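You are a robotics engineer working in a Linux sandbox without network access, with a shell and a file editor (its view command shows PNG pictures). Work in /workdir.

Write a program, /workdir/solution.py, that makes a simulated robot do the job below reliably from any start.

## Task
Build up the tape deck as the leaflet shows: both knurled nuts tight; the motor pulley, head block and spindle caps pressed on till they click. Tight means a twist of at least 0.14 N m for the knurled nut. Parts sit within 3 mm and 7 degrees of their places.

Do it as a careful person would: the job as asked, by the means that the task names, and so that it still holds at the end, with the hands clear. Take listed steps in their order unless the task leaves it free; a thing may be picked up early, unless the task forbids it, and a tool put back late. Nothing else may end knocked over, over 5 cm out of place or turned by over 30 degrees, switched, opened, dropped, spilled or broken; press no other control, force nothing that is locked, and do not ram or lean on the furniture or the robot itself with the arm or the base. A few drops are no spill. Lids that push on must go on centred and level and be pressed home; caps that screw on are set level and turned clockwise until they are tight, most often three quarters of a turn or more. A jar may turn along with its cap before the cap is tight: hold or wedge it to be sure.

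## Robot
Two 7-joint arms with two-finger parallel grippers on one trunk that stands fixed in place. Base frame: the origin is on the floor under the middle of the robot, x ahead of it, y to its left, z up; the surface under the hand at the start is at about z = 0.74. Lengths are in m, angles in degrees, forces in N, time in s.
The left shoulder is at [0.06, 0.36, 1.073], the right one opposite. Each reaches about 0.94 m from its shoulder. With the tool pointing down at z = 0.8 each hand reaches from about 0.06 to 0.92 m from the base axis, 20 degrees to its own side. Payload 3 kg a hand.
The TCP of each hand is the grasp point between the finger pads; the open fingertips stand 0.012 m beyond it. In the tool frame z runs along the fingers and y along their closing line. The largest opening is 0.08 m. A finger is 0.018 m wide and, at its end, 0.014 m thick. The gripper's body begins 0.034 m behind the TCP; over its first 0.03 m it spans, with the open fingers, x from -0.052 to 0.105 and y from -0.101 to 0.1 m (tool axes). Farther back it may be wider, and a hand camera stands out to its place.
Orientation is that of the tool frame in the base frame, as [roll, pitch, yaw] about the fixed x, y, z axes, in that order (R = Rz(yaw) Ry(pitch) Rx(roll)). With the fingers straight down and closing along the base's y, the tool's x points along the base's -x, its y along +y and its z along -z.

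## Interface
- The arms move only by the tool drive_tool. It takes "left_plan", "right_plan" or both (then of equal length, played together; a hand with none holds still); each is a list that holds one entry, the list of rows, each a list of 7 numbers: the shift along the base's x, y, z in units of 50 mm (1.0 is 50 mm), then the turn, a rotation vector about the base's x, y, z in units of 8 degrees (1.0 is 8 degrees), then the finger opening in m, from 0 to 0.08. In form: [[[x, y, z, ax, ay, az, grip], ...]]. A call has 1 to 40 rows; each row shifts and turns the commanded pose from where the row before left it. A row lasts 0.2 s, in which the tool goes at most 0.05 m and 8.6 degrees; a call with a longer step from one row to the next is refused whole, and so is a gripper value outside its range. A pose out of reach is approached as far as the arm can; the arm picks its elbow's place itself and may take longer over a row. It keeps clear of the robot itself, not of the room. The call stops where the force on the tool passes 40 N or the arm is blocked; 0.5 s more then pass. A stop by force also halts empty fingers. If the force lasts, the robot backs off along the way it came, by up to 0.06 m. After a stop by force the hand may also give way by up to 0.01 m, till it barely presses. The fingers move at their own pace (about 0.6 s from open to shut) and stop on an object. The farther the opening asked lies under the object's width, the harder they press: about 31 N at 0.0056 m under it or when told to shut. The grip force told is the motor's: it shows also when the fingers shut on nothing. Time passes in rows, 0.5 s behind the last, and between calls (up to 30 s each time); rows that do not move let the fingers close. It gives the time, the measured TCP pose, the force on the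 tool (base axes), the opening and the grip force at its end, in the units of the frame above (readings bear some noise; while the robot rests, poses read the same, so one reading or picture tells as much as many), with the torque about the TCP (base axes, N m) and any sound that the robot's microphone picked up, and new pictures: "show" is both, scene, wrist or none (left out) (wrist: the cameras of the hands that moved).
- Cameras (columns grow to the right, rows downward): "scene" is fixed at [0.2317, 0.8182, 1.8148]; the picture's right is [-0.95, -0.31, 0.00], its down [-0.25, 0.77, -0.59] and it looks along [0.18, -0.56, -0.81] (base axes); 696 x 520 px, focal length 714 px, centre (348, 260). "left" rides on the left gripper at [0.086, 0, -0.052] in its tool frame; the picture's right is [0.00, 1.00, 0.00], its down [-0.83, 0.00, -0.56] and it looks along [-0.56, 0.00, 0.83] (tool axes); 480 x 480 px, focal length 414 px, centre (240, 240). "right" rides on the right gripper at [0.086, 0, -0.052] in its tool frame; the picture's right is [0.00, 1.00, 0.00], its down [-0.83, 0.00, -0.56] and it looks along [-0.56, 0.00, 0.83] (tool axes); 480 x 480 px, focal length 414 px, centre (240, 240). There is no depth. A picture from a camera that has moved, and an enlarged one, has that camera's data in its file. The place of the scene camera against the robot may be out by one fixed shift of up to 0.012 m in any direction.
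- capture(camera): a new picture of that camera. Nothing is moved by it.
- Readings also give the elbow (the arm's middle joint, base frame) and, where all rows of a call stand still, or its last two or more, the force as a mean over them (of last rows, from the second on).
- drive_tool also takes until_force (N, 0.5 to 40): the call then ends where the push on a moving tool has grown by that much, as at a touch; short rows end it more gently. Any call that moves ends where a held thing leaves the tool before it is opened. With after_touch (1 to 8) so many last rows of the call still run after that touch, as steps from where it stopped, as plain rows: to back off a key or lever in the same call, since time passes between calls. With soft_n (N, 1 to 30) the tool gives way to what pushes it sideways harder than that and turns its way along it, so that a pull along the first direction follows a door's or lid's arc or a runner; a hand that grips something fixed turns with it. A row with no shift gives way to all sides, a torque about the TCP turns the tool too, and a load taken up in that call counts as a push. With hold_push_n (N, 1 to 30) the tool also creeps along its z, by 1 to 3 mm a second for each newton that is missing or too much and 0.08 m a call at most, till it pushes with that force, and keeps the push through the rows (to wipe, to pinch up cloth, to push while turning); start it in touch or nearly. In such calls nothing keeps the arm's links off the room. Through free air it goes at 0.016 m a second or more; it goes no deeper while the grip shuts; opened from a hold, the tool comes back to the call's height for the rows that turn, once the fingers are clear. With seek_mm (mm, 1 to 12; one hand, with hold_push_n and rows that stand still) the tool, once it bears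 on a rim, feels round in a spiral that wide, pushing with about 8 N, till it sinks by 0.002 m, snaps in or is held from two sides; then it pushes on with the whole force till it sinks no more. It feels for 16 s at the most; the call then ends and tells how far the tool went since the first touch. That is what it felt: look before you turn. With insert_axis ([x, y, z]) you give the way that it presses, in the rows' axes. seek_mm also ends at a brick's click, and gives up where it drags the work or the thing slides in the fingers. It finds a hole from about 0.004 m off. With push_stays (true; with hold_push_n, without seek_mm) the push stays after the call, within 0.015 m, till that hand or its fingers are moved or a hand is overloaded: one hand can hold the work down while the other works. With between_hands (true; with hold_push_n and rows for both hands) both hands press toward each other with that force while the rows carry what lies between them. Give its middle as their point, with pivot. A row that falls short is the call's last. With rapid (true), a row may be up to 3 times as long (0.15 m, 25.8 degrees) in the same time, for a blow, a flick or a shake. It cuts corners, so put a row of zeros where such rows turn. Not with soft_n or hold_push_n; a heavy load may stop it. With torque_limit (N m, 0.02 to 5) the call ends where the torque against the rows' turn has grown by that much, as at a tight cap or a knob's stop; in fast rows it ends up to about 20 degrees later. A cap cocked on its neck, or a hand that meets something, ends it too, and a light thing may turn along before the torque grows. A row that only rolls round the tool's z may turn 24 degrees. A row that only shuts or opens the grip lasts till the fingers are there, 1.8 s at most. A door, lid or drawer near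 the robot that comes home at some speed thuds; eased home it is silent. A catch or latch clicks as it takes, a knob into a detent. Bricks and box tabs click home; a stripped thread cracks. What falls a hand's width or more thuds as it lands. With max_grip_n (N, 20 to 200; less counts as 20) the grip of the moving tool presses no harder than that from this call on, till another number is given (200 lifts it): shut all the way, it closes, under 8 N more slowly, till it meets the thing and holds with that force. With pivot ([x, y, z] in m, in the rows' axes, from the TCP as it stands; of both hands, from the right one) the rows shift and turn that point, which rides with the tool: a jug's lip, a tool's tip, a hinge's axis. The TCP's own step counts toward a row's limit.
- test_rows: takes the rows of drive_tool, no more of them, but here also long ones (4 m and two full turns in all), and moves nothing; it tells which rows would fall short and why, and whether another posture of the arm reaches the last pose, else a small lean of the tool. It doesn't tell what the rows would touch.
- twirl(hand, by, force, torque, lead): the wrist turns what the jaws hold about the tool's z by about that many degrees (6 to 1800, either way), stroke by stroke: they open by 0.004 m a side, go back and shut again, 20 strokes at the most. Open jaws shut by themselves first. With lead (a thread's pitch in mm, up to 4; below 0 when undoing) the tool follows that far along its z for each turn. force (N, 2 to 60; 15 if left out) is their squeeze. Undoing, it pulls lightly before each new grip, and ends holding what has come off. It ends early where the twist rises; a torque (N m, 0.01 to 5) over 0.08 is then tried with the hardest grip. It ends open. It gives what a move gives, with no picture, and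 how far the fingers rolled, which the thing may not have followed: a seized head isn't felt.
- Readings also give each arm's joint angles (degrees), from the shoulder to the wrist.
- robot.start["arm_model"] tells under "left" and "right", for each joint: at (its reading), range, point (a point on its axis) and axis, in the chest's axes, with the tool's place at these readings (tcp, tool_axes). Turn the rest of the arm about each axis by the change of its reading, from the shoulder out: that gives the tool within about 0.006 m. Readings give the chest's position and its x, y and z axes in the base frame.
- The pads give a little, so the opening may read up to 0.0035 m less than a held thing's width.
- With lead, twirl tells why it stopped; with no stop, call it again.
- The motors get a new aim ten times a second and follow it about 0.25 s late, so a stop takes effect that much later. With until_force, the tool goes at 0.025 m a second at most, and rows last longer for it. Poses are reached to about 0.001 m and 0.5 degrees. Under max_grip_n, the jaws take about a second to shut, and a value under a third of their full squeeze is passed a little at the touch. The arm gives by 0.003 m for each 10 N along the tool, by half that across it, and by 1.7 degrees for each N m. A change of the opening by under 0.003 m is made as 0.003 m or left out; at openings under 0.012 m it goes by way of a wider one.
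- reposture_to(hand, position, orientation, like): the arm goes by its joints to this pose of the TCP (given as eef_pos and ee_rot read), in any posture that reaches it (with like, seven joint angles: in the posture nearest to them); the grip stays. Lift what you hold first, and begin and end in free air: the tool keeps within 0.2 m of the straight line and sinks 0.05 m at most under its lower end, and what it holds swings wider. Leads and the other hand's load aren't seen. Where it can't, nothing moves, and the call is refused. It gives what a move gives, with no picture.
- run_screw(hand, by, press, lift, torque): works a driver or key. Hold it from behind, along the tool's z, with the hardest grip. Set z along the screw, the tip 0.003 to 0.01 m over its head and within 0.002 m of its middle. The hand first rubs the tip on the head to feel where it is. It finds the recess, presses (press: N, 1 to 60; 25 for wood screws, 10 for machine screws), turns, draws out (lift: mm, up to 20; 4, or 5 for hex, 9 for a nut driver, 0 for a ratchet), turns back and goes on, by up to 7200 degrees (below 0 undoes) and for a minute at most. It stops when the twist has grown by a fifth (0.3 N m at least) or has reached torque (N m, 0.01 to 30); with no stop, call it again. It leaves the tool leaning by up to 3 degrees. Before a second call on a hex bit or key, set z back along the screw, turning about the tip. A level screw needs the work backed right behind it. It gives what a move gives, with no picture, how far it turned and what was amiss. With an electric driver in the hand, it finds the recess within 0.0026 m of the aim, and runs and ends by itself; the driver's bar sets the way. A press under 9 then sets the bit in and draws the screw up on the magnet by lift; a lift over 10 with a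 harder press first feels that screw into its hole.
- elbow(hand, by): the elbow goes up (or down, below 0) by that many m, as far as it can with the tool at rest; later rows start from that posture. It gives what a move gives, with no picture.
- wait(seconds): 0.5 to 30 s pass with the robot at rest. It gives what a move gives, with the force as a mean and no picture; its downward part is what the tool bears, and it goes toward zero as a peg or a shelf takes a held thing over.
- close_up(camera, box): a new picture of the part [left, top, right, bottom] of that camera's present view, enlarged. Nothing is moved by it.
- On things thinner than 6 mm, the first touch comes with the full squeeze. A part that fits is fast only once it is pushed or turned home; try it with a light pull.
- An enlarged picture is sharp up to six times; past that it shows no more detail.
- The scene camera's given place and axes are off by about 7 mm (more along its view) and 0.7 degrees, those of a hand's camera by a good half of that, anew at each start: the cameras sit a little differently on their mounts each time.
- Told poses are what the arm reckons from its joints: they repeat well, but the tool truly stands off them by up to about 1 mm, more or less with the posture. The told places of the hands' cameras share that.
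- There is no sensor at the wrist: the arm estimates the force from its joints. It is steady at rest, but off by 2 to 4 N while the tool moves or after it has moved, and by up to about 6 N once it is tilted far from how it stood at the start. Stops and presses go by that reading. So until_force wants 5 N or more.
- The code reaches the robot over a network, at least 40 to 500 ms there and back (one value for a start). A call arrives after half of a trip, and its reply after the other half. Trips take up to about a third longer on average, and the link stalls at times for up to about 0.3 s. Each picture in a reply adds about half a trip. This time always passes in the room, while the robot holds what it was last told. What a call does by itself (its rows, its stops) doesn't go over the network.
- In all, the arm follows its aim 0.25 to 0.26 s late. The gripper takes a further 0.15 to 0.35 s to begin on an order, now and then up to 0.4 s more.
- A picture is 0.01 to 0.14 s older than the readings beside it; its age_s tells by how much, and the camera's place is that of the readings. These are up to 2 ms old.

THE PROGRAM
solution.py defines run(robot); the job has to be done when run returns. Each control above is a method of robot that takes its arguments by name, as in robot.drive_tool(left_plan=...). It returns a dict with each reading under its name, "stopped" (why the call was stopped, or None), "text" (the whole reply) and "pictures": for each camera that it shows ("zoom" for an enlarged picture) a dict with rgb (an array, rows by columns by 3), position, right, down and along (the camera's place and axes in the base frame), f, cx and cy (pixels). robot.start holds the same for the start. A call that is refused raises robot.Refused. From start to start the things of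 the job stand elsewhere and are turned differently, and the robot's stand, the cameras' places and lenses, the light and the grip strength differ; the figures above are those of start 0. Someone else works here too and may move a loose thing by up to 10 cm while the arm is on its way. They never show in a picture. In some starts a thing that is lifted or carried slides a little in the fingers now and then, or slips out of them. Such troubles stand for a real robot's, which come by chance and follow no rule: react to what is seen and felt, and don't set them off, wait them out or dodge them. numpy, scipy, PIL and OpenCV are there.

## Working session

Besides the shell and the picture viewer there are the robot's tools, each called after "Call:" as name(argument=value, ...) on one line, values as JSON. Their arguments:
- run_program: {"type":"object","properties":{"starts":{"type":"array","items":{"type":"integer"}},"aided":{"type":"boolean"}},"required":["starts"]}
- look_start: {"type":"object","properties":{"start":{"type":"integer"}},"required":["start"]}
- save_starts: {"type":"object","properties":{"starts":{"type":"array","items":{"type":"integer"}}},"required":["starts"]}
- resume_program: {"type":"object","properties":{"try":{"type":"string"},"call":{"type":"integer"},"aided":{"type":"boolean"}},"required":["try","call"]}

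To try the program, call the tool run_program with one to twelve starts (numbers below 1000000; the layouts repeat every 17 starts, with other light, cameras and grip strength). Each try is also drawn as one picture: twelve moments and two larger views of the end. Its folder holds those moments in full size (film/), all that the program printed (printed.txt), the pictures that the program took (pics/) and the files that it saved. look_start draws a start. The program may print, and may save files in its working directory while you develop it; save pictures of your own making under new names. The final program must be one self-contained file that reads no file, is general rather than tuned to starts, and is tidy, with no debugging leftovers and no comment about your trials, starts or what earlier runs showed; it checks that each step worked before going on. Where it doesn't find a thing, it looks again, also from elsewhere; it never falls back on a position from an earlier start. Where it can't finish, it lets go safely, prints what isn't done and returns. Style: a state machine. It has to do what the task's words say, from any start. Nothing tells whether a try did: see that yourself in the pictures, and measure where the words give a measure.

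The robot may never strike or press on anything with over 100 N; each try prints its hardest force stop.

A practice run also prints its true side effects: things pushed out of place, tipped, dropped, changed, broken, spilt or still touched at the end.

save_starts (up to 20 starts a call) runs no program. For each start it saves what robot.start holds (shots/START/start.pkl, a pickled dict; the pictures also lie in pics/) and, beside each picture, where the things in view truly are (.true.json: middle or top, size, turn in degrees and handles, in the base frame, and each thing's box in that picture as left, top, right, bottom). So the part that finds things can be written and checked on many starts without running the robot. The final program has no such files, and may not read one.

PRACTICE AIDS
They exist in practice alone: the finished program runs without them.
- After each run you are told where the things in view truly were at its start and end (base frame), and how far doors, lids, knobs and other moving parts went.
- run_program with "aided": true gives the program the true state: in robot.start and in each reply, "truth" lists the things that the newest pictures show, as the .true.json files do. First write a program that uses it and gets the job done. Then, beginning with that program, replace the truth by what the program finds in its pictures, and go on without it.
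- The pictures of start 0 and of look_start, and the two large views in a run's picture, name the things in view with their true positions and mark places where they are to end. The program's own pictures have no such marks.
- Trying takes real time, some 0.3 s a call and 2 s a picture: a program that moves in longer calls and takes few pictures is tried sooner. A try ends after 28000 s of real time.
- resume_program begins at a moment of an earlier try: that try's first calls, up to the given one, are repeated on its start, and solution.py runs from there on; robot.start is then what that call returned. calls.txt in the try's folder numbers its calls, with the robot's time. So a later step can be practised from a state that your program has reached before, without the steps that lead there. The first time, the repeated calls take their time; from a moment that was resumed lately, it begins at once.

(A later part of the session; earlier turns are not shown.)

```bash
cd /workdir; cat src/g_arm.py
```

```text
# ---------------------------------------------------------------- the arms

DOWN = np.diag([-1.0, 1.0, -1.0])
OPEN = 0.08
TRAVEL_PACE, NEAR_PACE, TOUCH_PACE = 40 * MM, 15 * MM, 1.8 * MM    # for each row
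TOUCH_FORCE = 7
NUT_TWIST = 0.2         # N m, with a margin over what is asked
NUT_SQUEEZE = 30        # N; the nut slips in the fingers at about 0.009 N m for each N
TRAVEL_HEIGHTS = TABLE + np.array([0.13, 0.17, 0.22, 0.29, 0.37])


class Setback(Exception):
    """A step did not work out as planned."""


class Surprise(Setback):
    """Something is not where it was thought to be."""


class NoWay(Setback):
    """The arm cannot get to a pose."""


def tool_rotation(yaw, lean=0.0):
    """Fingers down, turned by yaw; a positive lean lifts the camera."""
    return turn(yaw * Z) @ turn(lean * Y) @ DOWN


def split_rotation(rotation):
    """A tool rotation as a level rotation vector that tips it, and its yaw before that."""
    tip = turn_between(-Z, rotation[:, 2])
    return turn_vector(tip), yaw_of(tip.T @ rotation @ DOWN)


def raised(pose, height):
    return shifted(pose, max(height - pose[2, 3], 0) * Z)


def leg(start, end, pace, extra_turns=0):
    """Poses, one a row, on the straight way from start to end, easing in and out."""
    (tip0, yaw0), (tip1, yaw1) = split_rotation(start[:3, :3]), split_rotation(end[:3, :3])
    swing = wrap(yaw1 - yaw0) + 2 * np.pi * extra_turns
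    shift = end[:3, 3] - start[:3, 3]
    angle = np.hypot(swing, np.linalg.norm(tip1 - tip0))
    count = int(np.ceil(max(np.linalg.norm(shift) / pace, angle / (7 * DEG)) - 1e-6))
    steps = np.ones(count) if count < 3 else np.r_[0.5, np.ones(count - 1), 0.5]
    return [frame(turn(tip0 + s * (tip1 - tip0)) @ tool_rotation(yaw0 + s * swing),
                  start[:3, 3] + s * shift) for s in np.cumsum(steps) / max(steps.sum(), 1)]


class Kinematics:
    """An arm's joints, from the model that the robot gives."""

    def __init__(self, model, chest):
        self.zero = np.radians(model["at"])
        self.low, self.high = np.radians(model["range"]).T + np.outer((1, -1), (6, 5, 6, 1, 6, 6, 8)) * DEG
        self.low[3] = 34 * DEG      # the arm is nearly stretched
        self.axes, self.points = unit(model["axis"]), np.array(model["point"]) + chest
        self.skews = np.array([np.cross(np.eye(3), axis) for axis in self.axes])
        self.tool = frame(Rotation.from_matrix(np.array(model["tool_axes"]).T).as_matrix(),
                          np.array(model["tcp"]) + chest)
        self.shoulder = self.points[0]
        self._postures = {}

    def forward(self, angles):
        """The tool's pose, and the axis and a point of every joint."""
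        change = (angles - self.zero)[:, None, None]
        turns = np.eye(3) + np.sin(change) * self.skews + (1 - np.cos(change)) * self.skews @ self.skews
        rotation, place = np.eye(3), np.zeros(3)
        axes, points = np.zeros((7, 3)), np.zeros((7, 3))
        for i in range(7):
            axes[i], points[i] = rotation @ self.axes[i], rotation @ self.points[i] + place
            rotation = rotation @ turns[i]
            place = points[i] - rotation @ self.points[i]
        return frame(rotation, place) @ self.tool, axes, points

    def solve(self, goal, angles, rounds=25):
        """Joint angles near the given ones for this pose, within their ranges, or None."""
        for attempt in range(rounds):
            pose, axes, points = self.forward(angles)
            miss = np.r_[goal[:3, 3] - pose[:3, 3],
                         0.2 * cv2.Rodrigues(goal[:3, :3] @ pose[:3, :3].T)[0].ravel()]
            if attempt and np.linalg.norm(miss) < 1.5 * MM:
                return angles if ((angles > self.low) & (angles < self.high)).all() else None
            jacobian = np.r_[np.cross(axes, pose[:3, 3] - points).T, 0.2 * axes.T]
            inverse = jacobian.T @ np.linalg.inv(jacobian @ jacobian.T + 2e-4 * np.eye(6))
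            rest = np.zeros(7)
            rest[2] = -0.2 * angles[2] * (attempt < rounds // 3)
            step = inverse @ (miss - jacobian @ rest) + rest
            angles = angles + step * min(1, 0.5 / max(np.abs(step).max(), 1e-9))
        return None

    def posture(self, goal):
        """Joint angles for about this pose with the elbow up, or None."""
        key = (*np.rint(goal[:3, 3] / (8 * MM)), *np.rint(goal[:3, :3].ravel() * 20))
        if key not in self._postures:
            offset, home = goal[:3, 3] - self.shoulder, self.tool[:3, 3] - self.shoulder
            swing = wrap(np.arctan2(offset[1], offset[0]) - np.arctan2(home[1], home[0]))
            roll = split_rotation(goal[:3, :3])[1] - split_rotation(self.tool[:3, :3])[1] - swing
            middle = (self.low[6] + self.high[6]) / 2
            angles = self.zero.copy()
            angles[0] += swing * self.axes[0, 2]
            angles[6] = middle + wrap(angles[6] + roll * self.axes[6, 2] - middle)
            near_enough = np.linalg.norm(offset - 0.1 * goal[:3, 2]) < 0.86
            self._postures[key] = self.solve(goal, angles) if near_enough else None
        return self._postures[key]

    def follow(self, poses, angles):
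        """Joint angles along these poses, or None where the arm would fall short."""
        trail = []
        for pose in poses:
            angles = self.solve(pose, angles, rounds=9)
            if angles is None:
                return None
            trail.append(angles)
        return trail

    def clear(self, angles, space):
        """Whether the wrist and the forearm keep off the things."""
        points = self.forward(angles)[2]
        middles = np.array([points[6], points[5], 0.75 * points[5] + 0.25 * points[3]])
        return space.gap(middles - 55 * MM * Z).min() > 55 * MM

    def strain(self, tool, space):
        """0 where the arm gets down to this pose easily, 1 and more near its limits, else infinite."""
        postures = [self.posture(pose) for pose in (tool, raised(tool, TRAVEL_HEIGHTS[0] + 0.03))]
        if any(angles is None for angles in postures) or not self.clear(postures[0], space):
            return np.inf
        spare = np.minimum(postures - self.low, self.high - postures).min(0)
        return float((np.maximum(1 - spare / (25 * DEG), 0) ** 2).sum())


class Arm:
    """One arm with its hand camera. aim is the pose that it was last told to hold."""

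    def __init__(self, robot, hand):
        self.robot, self.hand, self.reply = robot, hand, robot.start
        self.joints = Kinematics(robot.start["arm_model"][hand], np.array(robot.start["chest position"]))
        self.side = 1 if hand == "left" else -1
        self.mount = Mount()
        self.lens = View(robot.start["pictures"][hand], self.mount, OPEN)
        self.bias = np.zeros(3)     # what the readings miss of the tool's place, in about this posture
        self.aim, self.grip = self.measured, OPEN
        self.load = None        # the width of what the fingers hold
        self.clicked = False

    def read(self, name):
        return self.reply[f"{self.hand}_{name}"]

    @property
    def measured(self):
        return frame(Rotation.from_euler("xyz", self.read("ee_rot"), degrees=True).as_matrix(),
                     self.read("eef_pos") + self.bias)

    @property
    def angles(self):
        return np.radians(self.read("joint angles"))

    @property
    def opening(self):
        return self.read("grip_width")

    def distance(self, place):
        return np.linalg.norm((place - self.joints.shoulder)[:2])

    def heading(self, place):
        x, y, _ = place - self.joints.shoulder
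        return np.arctan2(y, x)

    # Moving

    def plan(self, poses):
        twists = (twist_between(start, end) for start, end in zip([self.aim, *poses], poses))
        return {f"{self.hand}_plan": [[[*map(float, np.r_[twist[:3] / 0.05, twist[3:] / (8 * DEG)]),
                                        float(self.grip)] for twist in twists]]}

    def take_in(self, reply):
        self.reply = reply
        self.clicked |= any(word in str(reply.get("heard")) for word in ("snap", "click"))
        if reply["stopped"] or reply.get("heard"): note("  reply", self.hand, str(reply["stopped"])[:150], reply.get("heard"), self.measured[:3, 3] * 1e3, self.opening)  #D
        if self.load is not None and self.opening < self.load - 3 * MM:
            self.load, self.aim = None, self.measured
            raise Surprise("the part has slipped out of the fingers")
        return reply["stopped"]

    def drive(self, poses, **options):
        """Plays one row for each pose. Tells why the robot stopped early, if it did."""
        for first in range(0, len(poses), 40):
            rows = poses[first:first + 40]
            stopped = self.take_in(self.robot.drive_tool(**self.plan(rows), **options))
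            self.aim = self.measured if stopped or "hold_push_n" in options else rows[-1]
            if stopped:
                return stopped
        return None

    def move(self, poses):
        stopped = self.drive(poses)
        miss = twist_between(self.aim, self.measured)
        if stopped or np.linalg.norm(miss[:3]) > 8 * MM or np.linalg.norm(miss[3:]) > 4 * DEG:
            self.aim = self.measured
            raise Surprise(f"the {self.hand} arm did not get through: {stopped or 'out of reach'}")

    def go(self, goal, pace=NEAR_PACE):
        self.move(leg(self.aim, goal, pace))

    def lift(self, height):
        """Straight up, the first bit slowly."""
        free = shifted(self.aim, np.clip(height - self.aim[2, 3], 0, 20 * MM) * Z)
        self.move(leg(self.aim, free, 6 * MM) + leg(free, raised(free, height), 30 * MM))

    def feel_down(self, height, pace=TOUCH_PACE):
        """Straight down to that height or to a touch. Tells how far above the height it ended."""
        start = self.aim
        if self.drive(leg(start, shifted(start, (height - start[2, 3]) * Z), pace), until_force=TOUCH_FORCE):
            self.aim = shifted(start, (self.measured[2, 3] - start[2, 3]) * Z)
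        return self.measured[2, 3] - height

    def settle(self, goal, tolerance):
        """To a near pose, correcting what the arm misses it by."""
        for _ in range(3):
            self.go(goal)
            self.look()
            miss = twist_between(self.aim, goal)
            note("  settle", miss[:3] * 1e3, miss[3:] / DEG)  #D
            if np.linalg.norm(miss[:2]) < tolerance and np.linalg.norm(miss[3:]) < tolerance / MM * DEG:
                return

    def set_fingers(self, opening):
        self.grip, self.load = opening, None
        self.drive([self.aim])

    def grasp(self, width, play=0.0, squeeze=200):
        self.grip = 0.0
        self.drive([self.aim], max_grip_n=squeeze)
        note("  grasped", self.opening, self.read("grasp_force"))  #D
        if not -3 * MM < self.opening - width < 1.5 * MM + play:
            self.set_fingers(min(max(self.opening, width) + 8 * MM, OPEN))
            raise Setback("the fingers did not shut on the part as meant")
        self.load = self.opening

    def press(self):
        """Pushes along the fingers, ever harder, till it clicks, and eases off. Tells whether it clicked."""
        for force in (16, 23, 30):
            if not self.clicked:
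                self.drive([self.aim] * 6, hold_push_n=force)
                note("  press", force, self.read("ft_force"), self.measured[2, 3])  #D
        if not self.clicked:
            self.drive([shifted(self.aim, -2 * MM * Z)] * 3)
        self.drive([self.aim] * 4, hold_push_n=2)
        note("  eased", self.read("ft_force"), self.measured[2, 3])  #D
        return self.clicked

    def twirl(self, angle):
        """Runs the nut between the fingers down by that many degrees, or till its twist rises."""
        while angle > 6:
            reply = self.robot.twirl(hand=self.hand, by=min(angle, 1800), force=NUT_SQUEEZE, torque=NUT_TWIST,
                                     lead=NUT_PITCH / MM)
            stopped, self.aim = self.take_in(reply), self.measured
            note("  twirl", angle, reply.get("fingers rolled"), reply.get("strokes"), self.aim[:3, 3] * 1e3)  #D
            if stopped and "twist" not in stopped:
                raise Setback(f"the nut does not turn: {stopped}")
            angle = 0 if stopped else angle - max(abs(reply["fingers rolled"]), 90)

    def wring(self, width):
        """Turns the nut on till it slips in the fingers, whose squeeze thus sets the twist."""
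        self.go(nudged(self.aim, np.r_[0, 0, 0, 25 * DEG * Z]))
        self.grasp(width, squeeze=NUT_SQUEEZE)
        self.load = None
        self.drive([nudged(self.aim, np.r_[0, 0, 0, -angle * DEG * Z]) for angle in range(2, 51, 2)],
                   torque_limit=2.5 * NUT_TWIST)
        note("  wrung", self.read("grasp_force"), self.read("ft_torque"))  #D

    def keeps_off(self, tools, space, load):
        """Whether the hand and its load pass over the things in all these poses."""
        lowered = [shifted(tool, -14 * MM * Z) for tool in tools]
        tips = np.vstack([finger_points(self.opening)[::4], load])
        return min(space.body_room(lowered).min(), space.room(lowered, tips, 0).min()) > 8 * MM

    def ways_to(self, goal, space, load):
        """Ways to a pose that keep off the things, the low and short ones first: up and across, then down."""
        near = np.linalg.norm((goal - self.aim)[:2, 3]) < 40 * MM
        halfway = (self.heading(self.aim[:3, 3]) + self.heading(goal[:3, 3])) / 2
        for detour, height in product((False, True), [0] * int(near) + list(TRAVEL_HEIGHTS)):
            start, end = raised(self.aim, height), raised(goal, height)
            via = frame(tool_rotation(halfway), self.joints.shoulder + 0.5 * turn(halfway * Z) @ X)
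            via[2, 3] = max(start[2, 3], end[2, 3])
            for turns in product((0, 1, -1), repeat=1 + detour):
                corners = [start, via, end] if detour else [start, end]
                across = [pose for a, b, extra in zip(corners, corners[1:], turns)
                          for pose in leg(a, b, TRAVEL_PACE, extra)]
                if self.keeps_off([start, *across], space, load):
                    yield leg(self.aim, start, 25 * MM) + across, leg(end, goal, 25 * MM)

    def travel(self, goal, space, load=np.zeros((0, 3))):
        """Moves to a pose above the things. load holds points of what is carried, in the tool frame."""
        for foreseen in (True, False):
            for over, down in islice(self.ways_to(goal, space, load), None if foreseen else 8):
                trail = self.joints.follow(over + down, self.angles)
                if foreseen if trail is None else not all(self.joints.clear(a, space) for a in trail[::2]):
                    continue
                if self.can_play(over + down):
                    self.move(over)
                    self.straighten(space, load)
                    return self.move(down)
        raise NoWay(f"the {self.hand} arm finds no way")

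    def straighten(self, space, load):
        """Brings the elbow back up, from where it has wandered to the side and the arm is less true."""
        upright = self.joints.posture(self.aim)
        if upright is None or np.abs(upright - self.angles)[:5].max() < 20 * DEG:
            return
        swept = [self.joints.forward(angles)[0] for angles in np.linspace(self.angles, upright, 20)]
        note("  straighten", np.rint(self.angles / DEG), np.rint(upright / DEG), "sweep", np.ptp([s[:3, 3] for s in swept], axis=0) * 1e3, self.keeps_off(swept, space, load))  #D
        if self.aim[2, 3] > TRAVEL_HEIGHTS[0] - MM and self.keeps_off(swept, space, load):
            with suppress(self.robot.Refused):
                t0 = self.reply["time"]  #D
                stopped = self.take_in(self.robot.reposture_to(
                    hand=self.hand, position=list(self.read("eef_pos")), orientation=list(self.read("ee_rot")),
                    like=np.degrees(upright).tolist()))
                note("  straightened", self.reply["time"] - t0, np.rint(self.angles / DEG), twist_between(self.aim, self.measured) * 1e3)  #D
                self.aim = self.measured
                if stopped:
                    raise Surprise(f"the {self.hand} arm did not get through: {stopped}")

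    def try_travel(self, goal, space):
        try:
            self.travel(goal, space)
        except NoWay:
            return False
        return True

    def park(self, space):
        home = frame(DOWN, (0.38, self.side * 0.58, TABLE + 0.4))
        if np.linalg.norm(home[:3, 3] - self.aim[:3, 3]) > 30 * MM:
            self.travel(home, space)

    def can_play(self, way):
        rows = way[::-1][::len(way) // 40 + 1][::-1]
        try:
            return not rows or not self.robot.test_rows(**self.plan(rows)).get(f"{self.hand} hand would fall short")
        except self.robot.Refused:
            return False

    # Looking

    def view(self, picture):
        """The camera's pose tells the tool's more truly than the readings do."""
        view = View(picture, self.mount, self.opening)
        self.aim, self.bias = view.tool, view.tool[:3, 3] - self.read("eef_pos")
        return view

    def close_up(self, box):
        return self.robot.close_up(camera=self.hand, box=[int(v) for v in box])["pictures"]["zoom"]

    def look(self):
        return self.view(self.robot.capture(camera=self.hand)["pictures"][self.hand])

    def look_at(self, place, radius):
        """An enlarged picture of what is within that radius of a place."""
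        pixel, depth = self.lens.taken_from(self.aim).project(place)
        size = self.lens.rgb.shape[0]
        half = int(np.clip(radius * self.lens.f / depth, size / 12, size / 2))
        middle = np.clip(np.rint(pixel), half, size - half)
        return self.view(self.close_up((*(middle - half), *(middle + half))))

    def look_sharply(self):
        """The whole view at twice the sharpness, put together from four enlarged pictures."""
        whole = self.robot.capture(camera=self.hand)["pictures"][self.hand]
        size = whole["rgb"].shape[0]
        half, rgb = size // 2, np.zeros((2 * size, 2 * size, 3), np.uint8)
        for left, top in product((0, half), repeat=2):
            tile = cv2.resize(self.close_up((left, top, left + half, top + half))["rgb"], (size, size))
            rgb[2 * top:2 * top + size, 2 * left:2 * left + size] = match_tones(
                tile, whole["rgb"][top:top + half, left:left + half])
        return self.view({**whole, "rgb": rgb, **{key: 2 * whole[key] for key in ("f", "cx", "cy")}})


def match_tones(tile, reference):
    """The tile with the exposure of the reference picture."""
    ours, theirs = (cv2.resize(image, (60, 60), interpolation=cv2.INTER_AREA).astype(float)
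                    for image in (tile, reference))
    usable = (np.maximum(ours, theirs) < 235) & (ours > 20)
    gain = np.median(theirs[usable] / ours[usable]) if usable.sum() > 50 else 1.0
    return np.clip(tile * gain, 0, 255).astype(np.uint8)
```

```bash
cd /workdir; cat src/j_job.py
```

```text
# ---------------------------------------------------------------- the job

PATIENCE = 14           # setbacks for one seat
HOVER = 40 * MM
SLID = np.r_[np.array([0.4, 1, 3]) * MM, np.array([1, 0.1, 1]) * DEG]     # how a held part may have moved
SWUNG = np.r_[np.array([3, 1, 3]) * MM, np.array([1, 10, 1]) * DEG]
IN_PLACE = 2.4 * MM     # how far above its seat a part may end
SURVEY_HEIGHT = TABLE + 0.43
SURVEY_LANES = {"left": (0.38, 0.14), "right": (-0.33, -0.10)}
SURVEY_SWINGS = np.array([0, 60, -60]) * DEG


class State(Enum):
    SURVEY = auto()
    CHOOSE = auto()
    INSPECT = auto()
    PICK = auto()
    SET_DOWN = auto()
    FIT = auto()
    PRESS = auto()
    RELEASE = auto()
    CHECK = auto()
    PUSH = auto()
    TIGHTEN = auto()
    REVIEW = auto()
    RECOVER = auto()
    LEAVE = auto()
    END = auto()


def camera_at(place, yaw, lean):
    """The tool pose that brings the camera to a place."""
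    rotation = tool_rotation(yaw, lean)
    return frame(rotation, place - rotation @ CAMERA[:3, 3])


def survey_poses(hand, swing):
    outer, inner = SURVEY_LANES[hand]
    return [camera_at(np.array([x, y, SURVEY_HEIGHT]), swing, lean * DEG)
            for x, y, lean in ((0.4, outer, 34), (0.56, outer, 17), (0.56, inner, 17), (0.4, inner, 34))]


class Job:
    """The state machine. Each state is the method of its name, which returns the next state."""

    def __init__(self, robot):
        self.robot, self.bench = robot, Bench()
        self.arms = [Arm(robot, hand) for hand in HANDS]
        self.todo = list(SEATS)
        self.stale, self.calibrated, self.reviewed = True, False, False
        self.searches = 0       # surveys since a part was last found
        self.begin_seat()

    def begin_seat(self):
        self.part = None        # the loose part that is meant for the seat
        self.grasp = None       # how the fingers hold it
        self.placing = None     # the hold that brings it onto the seat, once it is on its way down
        self.target = None      # the seat's pose, as the hand over it sees it
        self.proud = 0.0        # how far above the seat the part was last seen
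        self.fastened = False
        self.failed, self.setbacks, self.moves, self.tries = [], 0, 0, 0

    @property
    def seat(self):
        return self.todo[0]

    def run(self, state=State.SURVEY):
        while state is not State.END:
            note("%s t=%.0f" % (state.name, max(arm.reply["time"] for arm in self.arms)), self.todo and self.seat.kind.name, self.arm.hand, np.array(self.arm.read("joint angles"), int))  #D
            checkpoint(self, state)  #D
            try:
                state = getattr(self, state.name.lower())()
            except (Setback, self.robot.Refused) as trouble:
                print(f"{state.name.lower()}: {trouble}")
                note("TROUBLE", trouble)  #D
                self.setbacks += 1
                self.stale |= isinstance(trouble, Surprise)
                state = State.RECOVER if self.setbacks <= PATIENCE else State.LEAVE

    # Helpers

    def use(self, arm):
        """Gets the other arm out of the way of this one."""
        for other in self.arms:
            if other is not arm:
                other.park(self.bench.space())
        self.arm = arm
        return arm

    def planner(self):
        return Planner(self.bench, self.arms, self.part, self.seat, self.failed)

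    def views_from(self, arm, tools):
        """Sharp views from those of the poses that the arm gets to."""
        self.use(arm)
        arm.grip, space, views = OPEN, self.bench.space(), []
        for tool in tools:
            if np.isfinite(arm.joints.strain(tool, space)) and arm.try_travel(tool, space):
                views.append(arm.look_sharply())
        return views

    def around_deck(self, arm, distance):
        """Tool poses from which the camera sees the whole deck from several sides."""
        middle = apply(self.bench.deck, DECK_TOP * MM * Z)
        rotations = [tool_rotation(arm.heading(middle) + swing * DEG) for swing in (-65, 0, 65)]
        return [frame(rotation, middle - rotation @ apply(CAMERA, distance * Z)) for rotation in rotations]

    def carry(self, goal, space):
        self.arm.travel(goal, space, apply(self.grasp.held, self.part.kind.points[::3]))

    def weigh_up(self):
        """Measures how the part sits in the fingers, in which it may have slid or swung."""
        kind, held = self.part.kind, self.grasp.held
        view = self.arm.look_at(apply(self.arm.aim @ held, kind.middle), kind.radius + 12 * MM)
        slid, swung = (locate(kind, held, [view.taken_from(frame())], (), freedom) for freedom in (SLID, SWUNG))
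        seen = swung if swung.support > slid.support + 0.04 else slid
        note("  held", seen.support, seen.colour, twist_between(held, seen.pose)[:3] * 1e3, twist_between(held, seen.pose)[3:] / DEG, "at", seen.pose[:3, 3] * 1e3, "slid", slid.support, "swung", swung.support, twist_between(held, swung.pose)[[0, 2]] * 1e3, twist_between(held, swung.pose)[4] / DEG)  #D
        show("held", view.taken_from(frame()), kind.shape, seen.pose)  #D
        if seen.sure:
            self.grasp = replace(self.grasp, held=seen.pose)

    def sight_seat(self, blockers=()):
        """Finds the deck and with it the seat anew, free of the errors of the arm's posture."""
        view = self.arm.look()
        deck = self.bench.deck_in(view, blockers)
        self.target = deck @ frame(None, self.seat.place)
        return deck

    def let_go(self, opening, rise):
        self.arm.set_fingers(opening)
        self.grasp = None
        self.arm.lift(self.arm.aim[2, 3] + rise)

    # States

    def survey(self):
        """Looks over the whole bench with both hands, each time from another side."""
        swing = SURVEY_SWINGS[self.searches % len(SURVEY_SWINGS)]
        self.searches += 1
        views = [view for arm in self.arms for view in self.views_from(arm, survey_poses(arm.hand, swing))]
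        self.bench.find_deck(views)
        if not self.calibrated:
            views += [view for arm in self.arms[::-1] for view in self.views_from(arm, self.around_deck(arm, 0.36))]
        self.bench.calibrate(views, [] if self.calibrated else [arm.mount for arm in self.arms])
        self.calibrated = True
        self.bench.take_stock(views, [seat.kind for seat in self.todo])
        note("  stock", [(p.kind.name, p.middle, int(p.tilt / DEG), int(p.worth * 1e3), p.spare) for p in self.bench.loose])  #D
        self.stale = False
        return State.CHOOSE

    def choose(self):
        if not self.todo:
            return State.REVIEW
        place = self.bench.seat_pose(self.seat)[:3, 3]
        self.part = min((part for part in self.bench.loose if part.kind is self.seat.kind),
                        key=lambda part: (part.spare, part.spare or np.linalg.norm(part.middle - place)),
                        default=None)
        if self.part is None:
            raise Surprise(f"no {self.seat.kind.name} is in sight")
        return State.INSPECT

    def inspect(self):
        """Looks at the part from close by, from more sides till it is plain how it lies."""
        part, planner = self.part, self.planner()
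        arm = self.use(min(self.arms, key=lambda arm: arm.distance(part.middle)))
        arm.grip, views, seen = OPEN, [], None
        for tool in planner.lookouts(arm, part.middle, 4):
            if arm.try_travel(tool, self.bench.space()):
                views.append(arm.look_at(part.middle, part.kind.radius + 30 * MM))
            if len(views) > 1:
                seen, plain = self.bench.look_closer(part, views)
                if plain:
                    break
        if seen is None or seen.kind is not part.kind:
            self.bench.blanks.append(part)
            raise Surprise(f"the {part.kind.name} is not where it was seen")
        part.pose, part.spare, self.searches = self.bench.steadied(seen, views), False, 0
        return State.PICK

    def pick(self):
        part, planner = self.part, self.planner()
        grasp = planner.pick()
        note("  grasp", grasp.arm.hand, "lean", np.arcsin(grasp.tool[2, 0]) / DEG, "yaw", split_rotation(grasp.tool[:3, :3])[1] / DEG, "w", grasp.width, grasp.opening, "held", grasp.held[:3, 3] * 1e3, "v", grasp.value)  #D
        arm = self.use(grasp.arm)
        arm.grip = grasp.opening
        self.failed.append(grasp.tool)
        arm.travel(shifted(grasp.tool, HOVER * Z), self.bench.space())
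        view = arm.look_at(part.middle, part.kind.radius + 15 * MM)
        blockers = self.bench.blockers(without=part)
        seen = locate(part.kind, part.pose, [view], blockers, level_freedom(2, 0.5, 2))
        note("  hover", seen.support, seen.colour, (seen.middle - part.middle) * 1e3)  #D
        show("hover", view, part.kind.shape, seen.pose)  #D
        if not seen.sure:
            raise Setback(f"the {part.kind.name} has moved")
        if self.bench.is_on(seen, self.seat):
            self.placing = grasp
            return State.CHECK
        tool = seen.pose @ invert(part.pose) @ grasp.tool
        arm.go(shifted(tool, HOVER * Z))
        if arm.feel_down(tool[2, 3], 4 * MM) > 2.5 * MM:
            raise Setback(f"the fingers met something beside the {part.kind.name}")
        views = [view, arm.look_at(seen.middle, part.kind.radius + 10 * MM)]
        closer = locate(part.kind, seen.pose, views, blockers, level_freedom(2, 2, 2))
        note("  bottom", closer.support, closer.colour, (closer.middle - seen.middle) * 1e3)  #D
        show("bottom", views[1], part.kind.shape, closer.pose)  #D
        lying = invert(arm.aim) @ closer.pose
        arm.grasp(grasp.width, grasp.play)
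        held = facing(part.kind, lying, -Z) if arm.opening > grasp.width + 1.5 * MM else grasp.held
        missed = apply(lying, part.kind.middle) * (1, 0, 1) - apply(held, part.kind.middle)
        missed[1] += apply(grasp.held, part.kind.middle)[1]
        self.grasp = replace(grasp, held=shifted(held, missed), width=max(grasp.width, arm.opening))
        arm.lift(arm.aim[2, 3] + HOVER)
        self.failed.pop()
        return State.FIT

    def set_down(self):
        """Puts the part down where and how it can be taken better."""
        planner, arm = self.planner(), self.arm
        hold = planner.rest(self.grasp) or replace(self.grasp, tool=shifted(self.grasp.tool, MM * Z))
        note("  rest", "lean", np.arcsin(hold.tool[2, 0]) / DEG, "yaw", split_rotation(hold.tool[:3, :3])[1] / DEG, hold.tool[:3, 3], "tilt", tilt_of(hold.tool @ hold.held) / DEG)  #D
        self.failed.append(hold.tool)
        self.carry(shifted(hold.tool, 20 * MM * Z), planner.space)
        arm.settle(shifted(hold.tool, 20 * MM * Z), 1.5 * MM)
        if arm.feel_down(hold.tool[2, 3] - 0.5 * MM) > 7 * MM:
            raise Surprise("something lies where the part was to be set down")
        self.failed.pop()
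        self.part.pose = arm.aim @ self.grasp.held
        self.let_go(hold.opening, HOVER)
        self.moves += 1
        if self.moves > 3:
            raise Setback(f"the {self.part.kind.name} is hard to stand up")
        return State.SURVEY if self.stale else State.INSPECT

    def fit(self):
        """Brings the part over its seat and lowers it onto its pins, feeling for them if it catches."""
        planner, arm, seat = self.planner(), self.arm, self.seat
        hold = planner.fit(self.grasp)
        if hold is None:
            return State.SET_DOWN
        self.failed.append(hold.tool)
        self.carry(shifted(hold.tool, (seat.rise + 30 * MM) * Z), planner.space)
        self.weigh_up()
        if angle_between(self.grasp.held[:3, 2], -Z) > ASKEW:
            return State.SET_DOWN
        self.sight_seat([(seat.kind.shape, arm.aim @ self.grasp.held)])
        seated = self.target @ invert(self.bench.seat_pose(seat)) @ hold.tool @ hold.held
        arm.settle(shifted(seated @ invert(self.grasp.held), (seat.rise + 3 * MM) * Z), 0.65 * MM)
        self.placing, arm.clicked = hold, False
        for attempt in range(4):
            home = (seated @ invert(self.grasp.held))[2, 3]
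            proud = arm.feel_down(home - 1.5 * MM) - 1.5 * MM
            note("  proud", proud * 1e3, "xy", (arm.measured - seated @ invert(self.grasp.held))[:2, 3] * 1e3)  #D
            if proud < seat.rest + IN_PLACE:
                self.failed.pop()
                return State.PRESS if seat.clicks else State.RELEASE
            if attempt % 2:
                self.weigh_up()
            else:
                arm.drive([arm.aim] * 2, hold_push_n=6, seek_mm=3)
        raise Setback(f"the {seat.kind.name} does not go onto its seat")

    def press(self):
        self.fastened = self.arm.press()
        return State.RELEASE

    def release(self):
        self.let_go(self.placing.opening, HOVER + 10 * MM)
        return State.CHECK

    def check(self):
        """Sees whether the part is on its seat, and how far down."""
        arm, seat = self.arm, self.seat
        expected = self.bench.seat_pose(seat) @ frame(None, (0, 0, 0 if self.fastened else seat.rest))
        deck = self.sight_seat([(seat.kind.shape, expected)])
        expected = deck @ invert(self.bench.deck) @ expected
        view = arm.look_at(apply(expected, seat.kind.middle), seat.kind.radius + 12 * MM)
        seen = locate(seat.kind, expected, [view], [(self.bench.assembly, deck)],
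                      np.r_[0.3 * MM, 0.3 * MM, 3 * MM, 2 * DEG, 2 * DEG, 1 * DEG])
        self.proud = seen.pose[2, 3] - self.target[2, 3]
        note("  check", seen.support, seen.colour, twist_between(self.target, seen.pose)[:3] * 1e3, tilt_of(seen.pose) / DEG)  #D
        show("check", view, seat.kind.shape, seen.pose)  #D
        if not seen.sure:
            self.placing, self.fastened = None, False
            raise Surprise(f"the {seat.kind.name} is not on its seat")
        if seat.screws and not (self.fastened and self.proud < IN_PLACE):
            return State.TIGHTEN
        if seat.clicks and not self.fastened or self.proud > IN_PLACE:
            return State.PUSH
        if self.part in self.bench.loose:
            self.bench.loose.remove(self.part)
        self.todo.pop(0)
        self.bench.build_up([seat for seat in SEATS if seat not in self.todo])
        self.begin_seat()
        return State.SURVEY if self.stale and self.todo else State.CHOOSE

    def over_seat(self, height):
        """The upright tool pose, turned as the hand is now, with the TCP so far above the part's top."""
        yaw = split_rotation(self.arm.aim[:3, :3])[1]
        return frame(tool_rotation(yaw), self.target[:3, 3] + (self.proud + self.seat.kind.height + height) * Z)

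    def push(self):
        """Presses a part that is not yet home with the shut fingertips."""
        self.tries += 1
        if self.tries > 3:
            return State.LEAVE
        arm, tool = self.arm, self.over_seat(12 * MM)
        arm.set_fingers(0.0)
        arm.settle(shifted(tool, 5 * MM * Z), MM)
        arm.feel_down(tool[2, 3] - 4 * MM, MM)
        arm.clicked = False
        self.fastened = arm.press() or self.fastened or self.tries > 1
        arm.lift(tool[2, 3] + HOVER)
        arm.set_fingers(self.placing.opening)
        return State.CHECK

    def tighten(self):
        """Runs the nut down, with a turn to spare, and wrings it tight."""
        self.tries += 1
        if self.tries > 4:
            return State.LEAVE
        arm, tool, opening = self.arm, self.over_seat(1.5 * MM), 2 * NUT.radius + 12 * MM
        arm.set_fingers(opening)
        arm.settle(shifted(tool, 14 * MM * Z), 0.65 * MM)
        if arm.feel_down(tool[2, 3]) > 2.5 * MM:
            raise Setback("the fingers do not get round the nut")
        arm.grip = opening
        arm.twirl(360 * (self.proud / NUT_PITCH + 2))
        arm.wring(2 * NUT.radius)
        self.fastened = True
        self.let_go(opening, HOVER)
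        return State.CHECK

    def review(self):
        """Looks over the finished deck; what is not on its seat is to be done again."""
        views = self.views_from(self.arm, self.around_deck(self.arm, 0.3))
        self.todo = self.bench.empty_seats(views)
        if not self.todo or self.reviewed:
            return State.LEAVE
        self.reviewed = True
        self.bench.build_up([seat for seat in SEATS if seat not in self.todo])
        return State.SURVEY

    def recover(self):
        """Gets the hand clear and goes on from what is known."""
        arm = self.arm
        if arm.load is None:
            self.grasp = None
            arm.set_fingers(min(max(arm.grip, arm.opening + 6 * MM), OPEN))
        if self.placing is not None and arm.load is None:
            arm.lift(self.placing.tool[2, 3] + HOVER + 10 * MM)
            return State.CHECK
        self.placing = None
        arm.lift(TRAVEL_HEIGHTS[0])
        if arm.load is not None:
            return State.SET_DOWN if self.stale or self.setbacks % 3 == 0 else State.FIT
        return State.SURVEY if self.stale or self.part is None else State.INSPECT

    def leave(self):
        """Lets go of whatever is held, takes the hands away and tells what is not done."""
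        steps = [self.set_down] * (self.arm.load is not None) + [
            partial(arm.park, self.bench.space()) for arm in self.arms]
        for step in steps:
            try:
                step()
            except (Setback, self.robot.Refused) as trouble:
                print(f"leave: {trouble}")
        print("Not done: " + ", ".join(seat.kind.name for seat in self.todo) if self.todo
              else "The tape deck is built up.")
        return State.END


def run(robot):
    Job(robot).run()
```

```bash
cd /workdir; cat src/i_plan.py; cat src/f_space.py
```

```text
# ---------------------------------------------------------------- planning how to hold things

LEANS = np.arange(-35, 56, 5) * DEG
RELEASE_LEANS = np.arange(-35, 56, 2.5) * DEG
RELEASE_UPS = np.c_[np.sin(RELEASE_LEANS), 0 * RELEASE_LEANS, -np.cos(RELEASE_LEANS)]   # in the tool frame
HAND_BOTTOM = np.minimum((finger_points(0) @ RELEASE_UPS.T).min(0) - TIP_ROOM - 0.3 * MM,
                         (BODY_POINTS @ RELEASE_UPS.T).min(0) - BODY_ROOM - 1 * MM)
PAD_SPOTS = np.array(list(product((0, -3, 3, -5.5, 5.5), (0,), (2, 5, 7.5, 9.5)))) * MM
MOST_DROP = 4.5 * MM
LEAST_LEEWAY = 0.7 * MM
ASKEW = 12 * DEG    # a part that sits more askew in the fingers is set down and taken anew


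@dataclass(eq=False)
class Hold:
    """A pose of the hand about a part of that width, with the opening to come or to leave by."""
    tool: np.ndarray
    held: np.ndarray            # the part's pose in the tool frame
    width: float
    opening: float
    value: float
    play: float = 0.0           # by how much the part is wider, should it not swing into line
    then: np.ndarray = None     # the hand's pose for taking the part anew
    arm: Arm = None


def safety(leeway):
    return np.interp(leeway / MM, (0, 2, 4, 8), (-2, 1, 2, 2.3))


def progress(kind, tilt):
    """How near a part is to standing upright, once it is let go at this tilt."""
    return np.interp(tilt, np.r_[np.array([0, 0.4, 0.7, 1]) * kind.topple, np.array([90, 112, 125, 180]) * DEG],
                     (10, 9.2, 7.2, 3, 4.5, 3.2, 0, 0.5))


def release_values(kind, rotation, places):
    """For a part held so, at each release lean: its progress, and how far the hand reaches below it."""
    drop = np.maximum((kind.points @ rotation.T @ RELEASE_UPS.T).min(0) + places @ RELEASE_UPS.T - HAND_BOTTOM, 0)
    gain = progress(kind, kind.tilt(RELEASE_UPS @ rotation[:, 2])) - 0.35 * drop / MM
    return np.where(drop < MOST_DROP, gain, -np.inf), drop


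def facing(kind, pose, up):
    """Of the two poses that a reversible part has, the one whose top is up."""
    if kind.reversible and pose[:3, 2] @ up < 0:
        return pose @ frame(turn(np.pi * X), kind.height * Z)
    return pose


def closing_lines(rotation, grip):
    """The nearly level directions in which the fingers can shut on a grip of a part turned so."""
    if grip.across is not None:
        lines = [rotation @ grip.across]
    elif abs(rotation[2, 2]) > np.cos(8 * DEG):
        lines = [rotation @ turn(angle * Z) @ X for angle in np.arange(0, 180, 15) * DEG]
    else:
        lines = [unit(np.cross(rotation[:, 2], Z))]
    return [sign * line for line in lines for sign in (1, -1) if abs(line[2]) < np.sin(14 * DEG)]


def places_in_hand(kind, grip, rotation):
    """Where the part's origin may lie in the tool frame when it is turned so, and how well it is held."""
    line, points = grip.line @ rotation.T, kind.points @ rotation.T
    places = (PAD_SPOTS - line[1::max(3, len(line) // 9), None]).reshape(-1, 3)
    places = places[np.unique(np.rint(places / (1.5 * MM)), axis=0, return_index=True)[1]]
    x, _, z = np.moveaxis(line + places[:, None], -1, 0)
    on_pad = (np.abs(x) < 8 * MM) * np.interp(z / MM, (-6, -5, 8, 11.5), (0, 1, 1, 0.5), right=0)
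    length = on_pad.sum(1)
    off_middle = np.abs((x * on_pad).sum(1)) / np.maximum(length, 1)
    off_balance = np.abs((rotation @ kind.middle + places)[:, 0])
    x, y, z = np.moveaxis(points + places[:, None], -1, 0)
    snags = ((np.abs(y) > grip.width / 2 + 0.6 * MM) & (np.abs(x) < 10.5 * MM) & (z < 13.2 * MM)
             | (np.abs(x) < 25 * MM) & (z < -29 * MM)).any(1)
    good = (length >= 4) & ~snags
    return places[good], (0.2 * np.minimum(length, 10) - (0.1 * off_middle + 0.015 * off_balance) / MM)[good]


def find_grasps(part, space, in_line, skew=0.0):
    """Holds that the hand has room for: either in line with the part's axis, or at any lean.

    With a skew, the fingers come down that much turned and swing the part round as they shut.
    """
    kind, grasps = part.kind, []
    pose = facing(kind, part.pose, Z)
    pose = nudged(shifted(pose, part.middle - pose[:3, 3]), np.r_[0, 0, 0, skew * Z]) @ frame(None, -kind.middle)
    play = np.hypot(kind.height, 2 * kind.radius) * abs(np.sin(skew))
    bottom = min(apply(pose, kind.points)[:, 2].min(), space.height(part.middle))
    for rank, grip in enumerate(kind.grips):
        for line in closing_lines(pose[:3, :3], grip):
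            yaw = np.arctan2(-line[0], line[1])
            roll = turn_between(turn(yaw * Z) @ Y, line)
            axis = (roll @ turn(yaw * Z)).T @ pose[:3, 2]
            for lean in [np.arctan2(axis[0], axis[2])] if in_line else LEANS:
                if abs(lean) > LEANS[-1] or in_line and abs(axis[1]) > 0.1:
                    continue
                rotation = roll @ tool_rotation(yaw, lean)
                in_hand = rotation.T @ pose[:3, :3]
                places, values = places_in_hand(kind, grip, in_hand)
                values = values - 0.3 * abs(lean) - 0.3 * rank
                if not in_line:
                    values = values + release_values(kind, in_hand, places)[0].max(1)
                points = pose[:3, 3] - places @ rotation.T
                tips = points[:, 2] + (finger_points(grip.width) @ rotation[2]).min() - bottom
                usable = np.isfinite(values) & (tips > 0)
                if not usable.any():
                    continue
                tools = np.array([frame(rotation, point) for point in points[usable]])
                openings, leeway = space.best_openings(tools, grip.width + play, np.array([7, 5, 3.5, 2]) * MM)
                values = (values + 0.15 * np.minimum(tips, 4 * MM) / MM)[usable] + safety(leeway)
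                grasps += [Hold(tools[i], facing(kind, invert(tools[i]) @ pose, -Z), grip.width, openings[i],
                                values[i], play) for i in np.argsort(-values)[:3]
                           if leeway[i] > LEAST_LEEWAY and openings[i] <= OPEN]
    return grasps


class Planner:
    """Plans the holds for one part on its way to one seat."""

    def __init__(self, bench, arms, part, seat, failed):
        self.bench, self.arms, self.part, self.seat, self.failed = bench, arms, part, seat, failed
        self.space = bench.space(without=part)
        self.seat_space = bench.space(without=part, near=bench.seat_pose(seat)[:3, 3])

    def best_for(self, arm, holds, count=1):
        """The best of the holds that this arm reaches, its strain and earlier failures counted in."""
        chosen = []
        for hold in sorted(holds, key=lambda hold: -hold.value):
            if len(chosen) >= count and hold.value <= chosen[count - 1].value:
                break
            cost = 1.5 * arm.joints.strain(hold.tool, self.space) + 0.5 * arm.distance(hold.tool[:3, 3])
            if hold.then is not None and np.isfinite(cost):
                cost += min(3, *(other.joints.strain(hold.then, self.space) for other in self.arms))
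            cost += 1.5 * sum(np.abs(hold.tool[:3, :3] - tool[:3, :3]).max() < 0.3
                              and np.linalg.norm(hold.tool[:3, 3] - tool[:3, 3]) < 25 * MM for tool in self.failed)
            if np.isfinite(cost):
                chosen = sorted([*chosen, replace(hold, arm=arm, value=hold.value - cost)],
                                key=lambda hold: -hold.value)
        return chosen[:count]

    def pick(self):
        """A hold with which the part can go straight to its seat, else one to set it down better."""
        near = self.bench.space(without=self.part, near=self.part.middle)
        for sequel, count, skews in ((self.fit, 10, [0]), (self.rest, 4, [0]), (self.rest, 4, [-20, 20])):
            grasps = [grasp for skew in skews
                      for grasp in find_grasps(self.part, near, sequel == self.fit, skew * DEG)]
            pairs = [(grasp, sequel(grasp)) for arm in self.arms for grasp in self.best_for(arm, grasps, count)]
            if any(following for _, following in pairs):
                return max((pair for pair in pairs if pair[1]), key=lambda pair: pair[0].value + 0.7 * pair[1].value)[0]
        raise Setback(f"no hand can take the {self.part.kind.name} where it lies")

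    def fit(self, grasp):
        """The hold that puts the part, grasped so, on the seat; or None."""
        if angle_between(grasp.held[:3, 2], -Z) > ASKEW:
            return None
        spins = np.arange(0, 360, 10 if self.seat.kind.round else 360) * DEG
        tools = [self.bench.seat_pose(self.seat) @ frame(turn(spin * Z)) @ invert(grasp.held) for spin in spins]
        openings, leeway = self.seat_space.best_openings(tools, grasp.width, np.array([5, 3.5, 2]) * MM)
        holds = [replace(grasp, tool=tool, opening=opening, value=safety(room) - 0.1 * abs(wrap(
            split_rotation(tool[:3, :3])[1] - grasp.arm.heading(tool[:3, 3]))))
            for tool, opening, room in zip(tools, openings, leeway) if room > LEAST_LEEWAY]
        return next(iter(self.best_for(grasp.arm, holds)), None)

    @cached_property
    def spots(self):
        """Free level places between and on the boards, and how well each suits the next pick."""
        bench, radius = self.bench, self.part.kind.radius
        corners = np.vstack([apply(pose, np.array(list(product((-135, 135), (-65, 65), (0,)))) * MM)
                             for _, pose in bench.boards])[:, :2]
        points = Grid(corners.min(0), corners.max(0), 15 * MM).points(0).reshape(-1, 3)
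        points = points[Delaunay(corners).find_simplex(points[:, :2]) >= 0]
        points[:, 2] = self.space.height(points)
        around = [self.space.height(points + (radius + 14 * MM) * turn(angle * Z) @ X)
                  for angle in np.arange(8) * np.pi / 4]
        room = self.space.gap(points + 2 * MM * Z) - radius
        seat = bench.seat_pose(self.seat)[:3, 3]
        awkward = np.min([np.maximum(np.abs(np.linalg.norm((points - arm.joints.shoulder)[:, :2], axis=1)
                                            - 0.54) - 0.14, 0) + max(arm.distance(seat) - 0.74, 0) * 2
                          for arm in self.arms], 0)
        values = (np.minimum(room, 35 * MM) / (25 * MM) - awkward / (30 * MM)
                  - np.linalg.norm(points - self.part.middle, axis=1))
        good = ((np.abs(around - points[:, 2]) < MM).all(0) & (room > 14 * MM)
                & (points[:, 2] < bench.table + (BOARD_TOP + 1) * MM))
        best = np.flatnonzero(good)[np.argsort(-values[good])[:70]]
        return points[best], values[best]

    def rest(self, grasp):
        """The hold that sets the part, grasped so, down on a free place as upright as can be; or None."""
        kind, held, (spots, spot_values), holds = self.part.kind, grasp.held, self.spots, []
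        (gains,), (drops,) = release_values(kind, held[:3, :3], held[None, :3, 3])
        opening = min(grasp.width + 12 * MM, OPEN)
        for i, yaw in product(np.argsort(-gains)[:3], np.arange(0, 360, 30) * DEG):
            if not np.isfinite(gains[i]) or not len(spots):
                break
            rotation = tool_rotation(yaw, RELEASE_LEANS[i])
            offset = rotation @ apply(held, kind.middle)
            offset[2] = (apply(held, kind.points) @ rotation[2]).min() - drops[i]
            tools = np.array([frame(rotation, spot - offset) for spot in spots])
            leeway = np.minimum(self.space.body_room(tools), self.space.finger_room(tools, opening))
            values = gains[i] + spot_values + np.minimum(leeway, 15 * MM) / (15 * MM)
            top, thens = rotation @ held[:3, 2], [None] * len(spots)
            if kind.tilt(top[2]) > kind.topple:
                righting = tool_rotation(np.arctan2(-top[1], -top[0]), -22 * DEG)
                thens = [frame(righting, spot + 16 * MM * Z) for spot in spots]
                values += np.interp(self.space.body_room(thens), (0, 15 * MM), (-3, 0))
            holds += [replace(grasp, tool=tool, opening=opening, value=value, then=then)
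                      for tool, value, then, room in zip(tools, values, thens, leeway) if room > 5 * MM]
        return next(iter(self.best_for(grasp.arm, holds)), None)

    def lookouts(self, arm, place, count):
        """Tool poses from which the camera sees a place from different sides."""
        heading, blockers = arm.heading(place), self.bench.blockers(without=self.part)
        above = arm.joints.shoulder + np.clip(arm.distance(place), 0.37, 0.73) * turn(heading * Z) @ X
        above[2] = max(place[2] + 0.13, TRAVEL_HEIGHTS[0] + 0.01)
        around = place + 12 * MM * np.array([Z, X, Y, -X, -Y])
        tools = []
        for yaw in heading + np.arange(-150, 151, 30) * DEG:
            for tool in (frame(tool_rotation(yaw), above + rise * Z) for rise in (0, 0.04, 0.08)):
                view = arm.lens.taken_from(tool)
                if (view.inside(view.project(around)[0], 30).all() and view.open_to(around, blockers).all()
                        and self.space.body_room([shifted(tool, -15 * MM * Z)])[0] > 12 * MM
                        and arm.joints.strain(tool, self.space) < 1.2):
                    tools.append(tool)
                    break
        chosen = []
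        while tools and len(chosen) < count:
            apart = [min((angle_between(tool[:3, 0], other[:3, 0]) for other in chosen), default=0) for tool in tools]
            effort = [angle_between(tool[:3, 0], (chosen or [arm.aim])[-1][:3, 0]) for tool in tools]
            chosen.append(tools.pop(int(np.argmax(np.minimum(apart, 90 * DEG) - 0.3 * np.array(effort)))))
        return chosen
# ---------------------------------------------------------------- room for the hand

TIP_ROOM, BODY_ROOM = 1.3 * MM, 4 * MM


def face_points(low, high, step):
    """Points all over the faces of a box, given in mm."""
    axes = [np.linspace(a, b, int(np.ceil((b - a) / step)) + 1) for a, b in zip(low, high)]
    points = np.stack(np.meshgrid(*axes), -1).reshape(-1, 3)
    return points[((points == low) | (points == high)).any(1)] * MM


@lru_cache(64)
def finger_points(opening):
    """Points on both fingers, which taper toward their tips, in the tool frame."""
    points = face_points((-9, 0, -33), (9, 14.5, 12), 3)
    points[:, 0] *= np.interp(points[:, 2], (-20 * MM, 0), (1.2, 1))
    points[:, 1] *= np.interp(points[:, 2], (-20 * MM, 12 * MM), (1.83, 1))
    return np.vstack([apply(pose, points) for pose in finger_poses(frame(), opening)])


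BODY_POINTS = np.vstack([
    face_points((-21, -102, -100), (21, 102, -34), 9), face_points((-52, -16, -84), (-30, 16, -49), 9),
    face_points((66, -16, -78), (106, 16, -39), 9),
    [(45 * MM * np.cos(angle), 45 * MM * np.sin(angle), z * MM)
     for angle in spread(0, 2 * np.pi, 0.2) for z in (-107, -120, -135, -150)]])


class Space:
    """Level by level, how far the nearest thing is. All things are taken to reach down to the table,
    so a pose that is free can be reached from straight above."""

    def __init__(self, things, table, grid):
        self.grid = grid
        self.heights = np.full(grid.size, table, np.float32)
        hulls = [apply(pose, corners) for shape, pose in things for corners in shape.hulls]
        for corners in sorted(hulls, key=lambda corners: corners[:, 2].max()):
            cells = np.rint(16 * (corners[:, :2] - grid.low) / grid.cell).astype(np.int32)[:, ::-1]
            top = table + np.rint((corners[:, 2].max() - table) / MM) * MM
            cv2.fillConvexPoly(self.heights, cv2.convexHull(cells.copy()), max(top, table), shift=4)
        self.levels = np.unique(self.heights)
        self.gaps = np.full((len(self.levels) + 1, *grid.size), 255, np.uint8)
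        for gaps, level in zip(self.gaps, self.levels):
            cells = cv2.distanceTransform((self.heights < level).astype(np.uint8), cv2.DIST_L2, 5)
            gaps[:] = np.minimum(4 * cells, 255)

    def cells(self, points):
        cells = self.grid.index(points).clip(0, np.array(self.grid.size) - 1)
        return cells[..., 0], cells[..., 1]

    def height(self, points):
        return self.heights[self.cells(points)]

    def gap(self, points):
        """The level distance from each point to the nearest thing that reaches its height."""
        return self.gaps[np.searchsorted(self.levels, points[..., 2]), *self.cells(points)] * (self.grid.cell / 4)

    def room(self, tools, points, below):
        """For each tool pose, the least gap around its points, which also keep that far above things."""
        tools = np.asarray(tools)
        return np.concatenate([
            self.gap(points @ some[:, :3, :3].transpose(0, 2, 1) + some[:, None, :3, 3] - below * Z).min(1)
            for some in np.array_split(tools, len(tools) // 200 + 1)])

    def body_room(self, tools):
        return self.room(tools, BODY_POINTS, BODY_ROOM) - BODY_ROOM

    def finger_room(self, tools, opening):
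        return self.room(tools, finger_points(opening), TIP_ROOM)

    def best_openings(self, tools, width, gaps):
        """For each tool pose about a part: the best opening, and how far the hand may then stray."""
        tools = np.asarray(tools)
        leeway = np.minimum(self.body_room(tools), self.finger_room(tools, width) * 2)
        free = leeway > 0
        choices = np.zeros((len(gaps), len(tools)))
        for choice, gap in zip(choices, gaps if free.any() else ()):
            choice[free] = np.minimum(self.finger_room(tools[free], width + 2 * gap), gap)
        return width + 2 * np.array(gaps)[choices.argmax(0)], np.minimum(leeway, choices.max(0))
```

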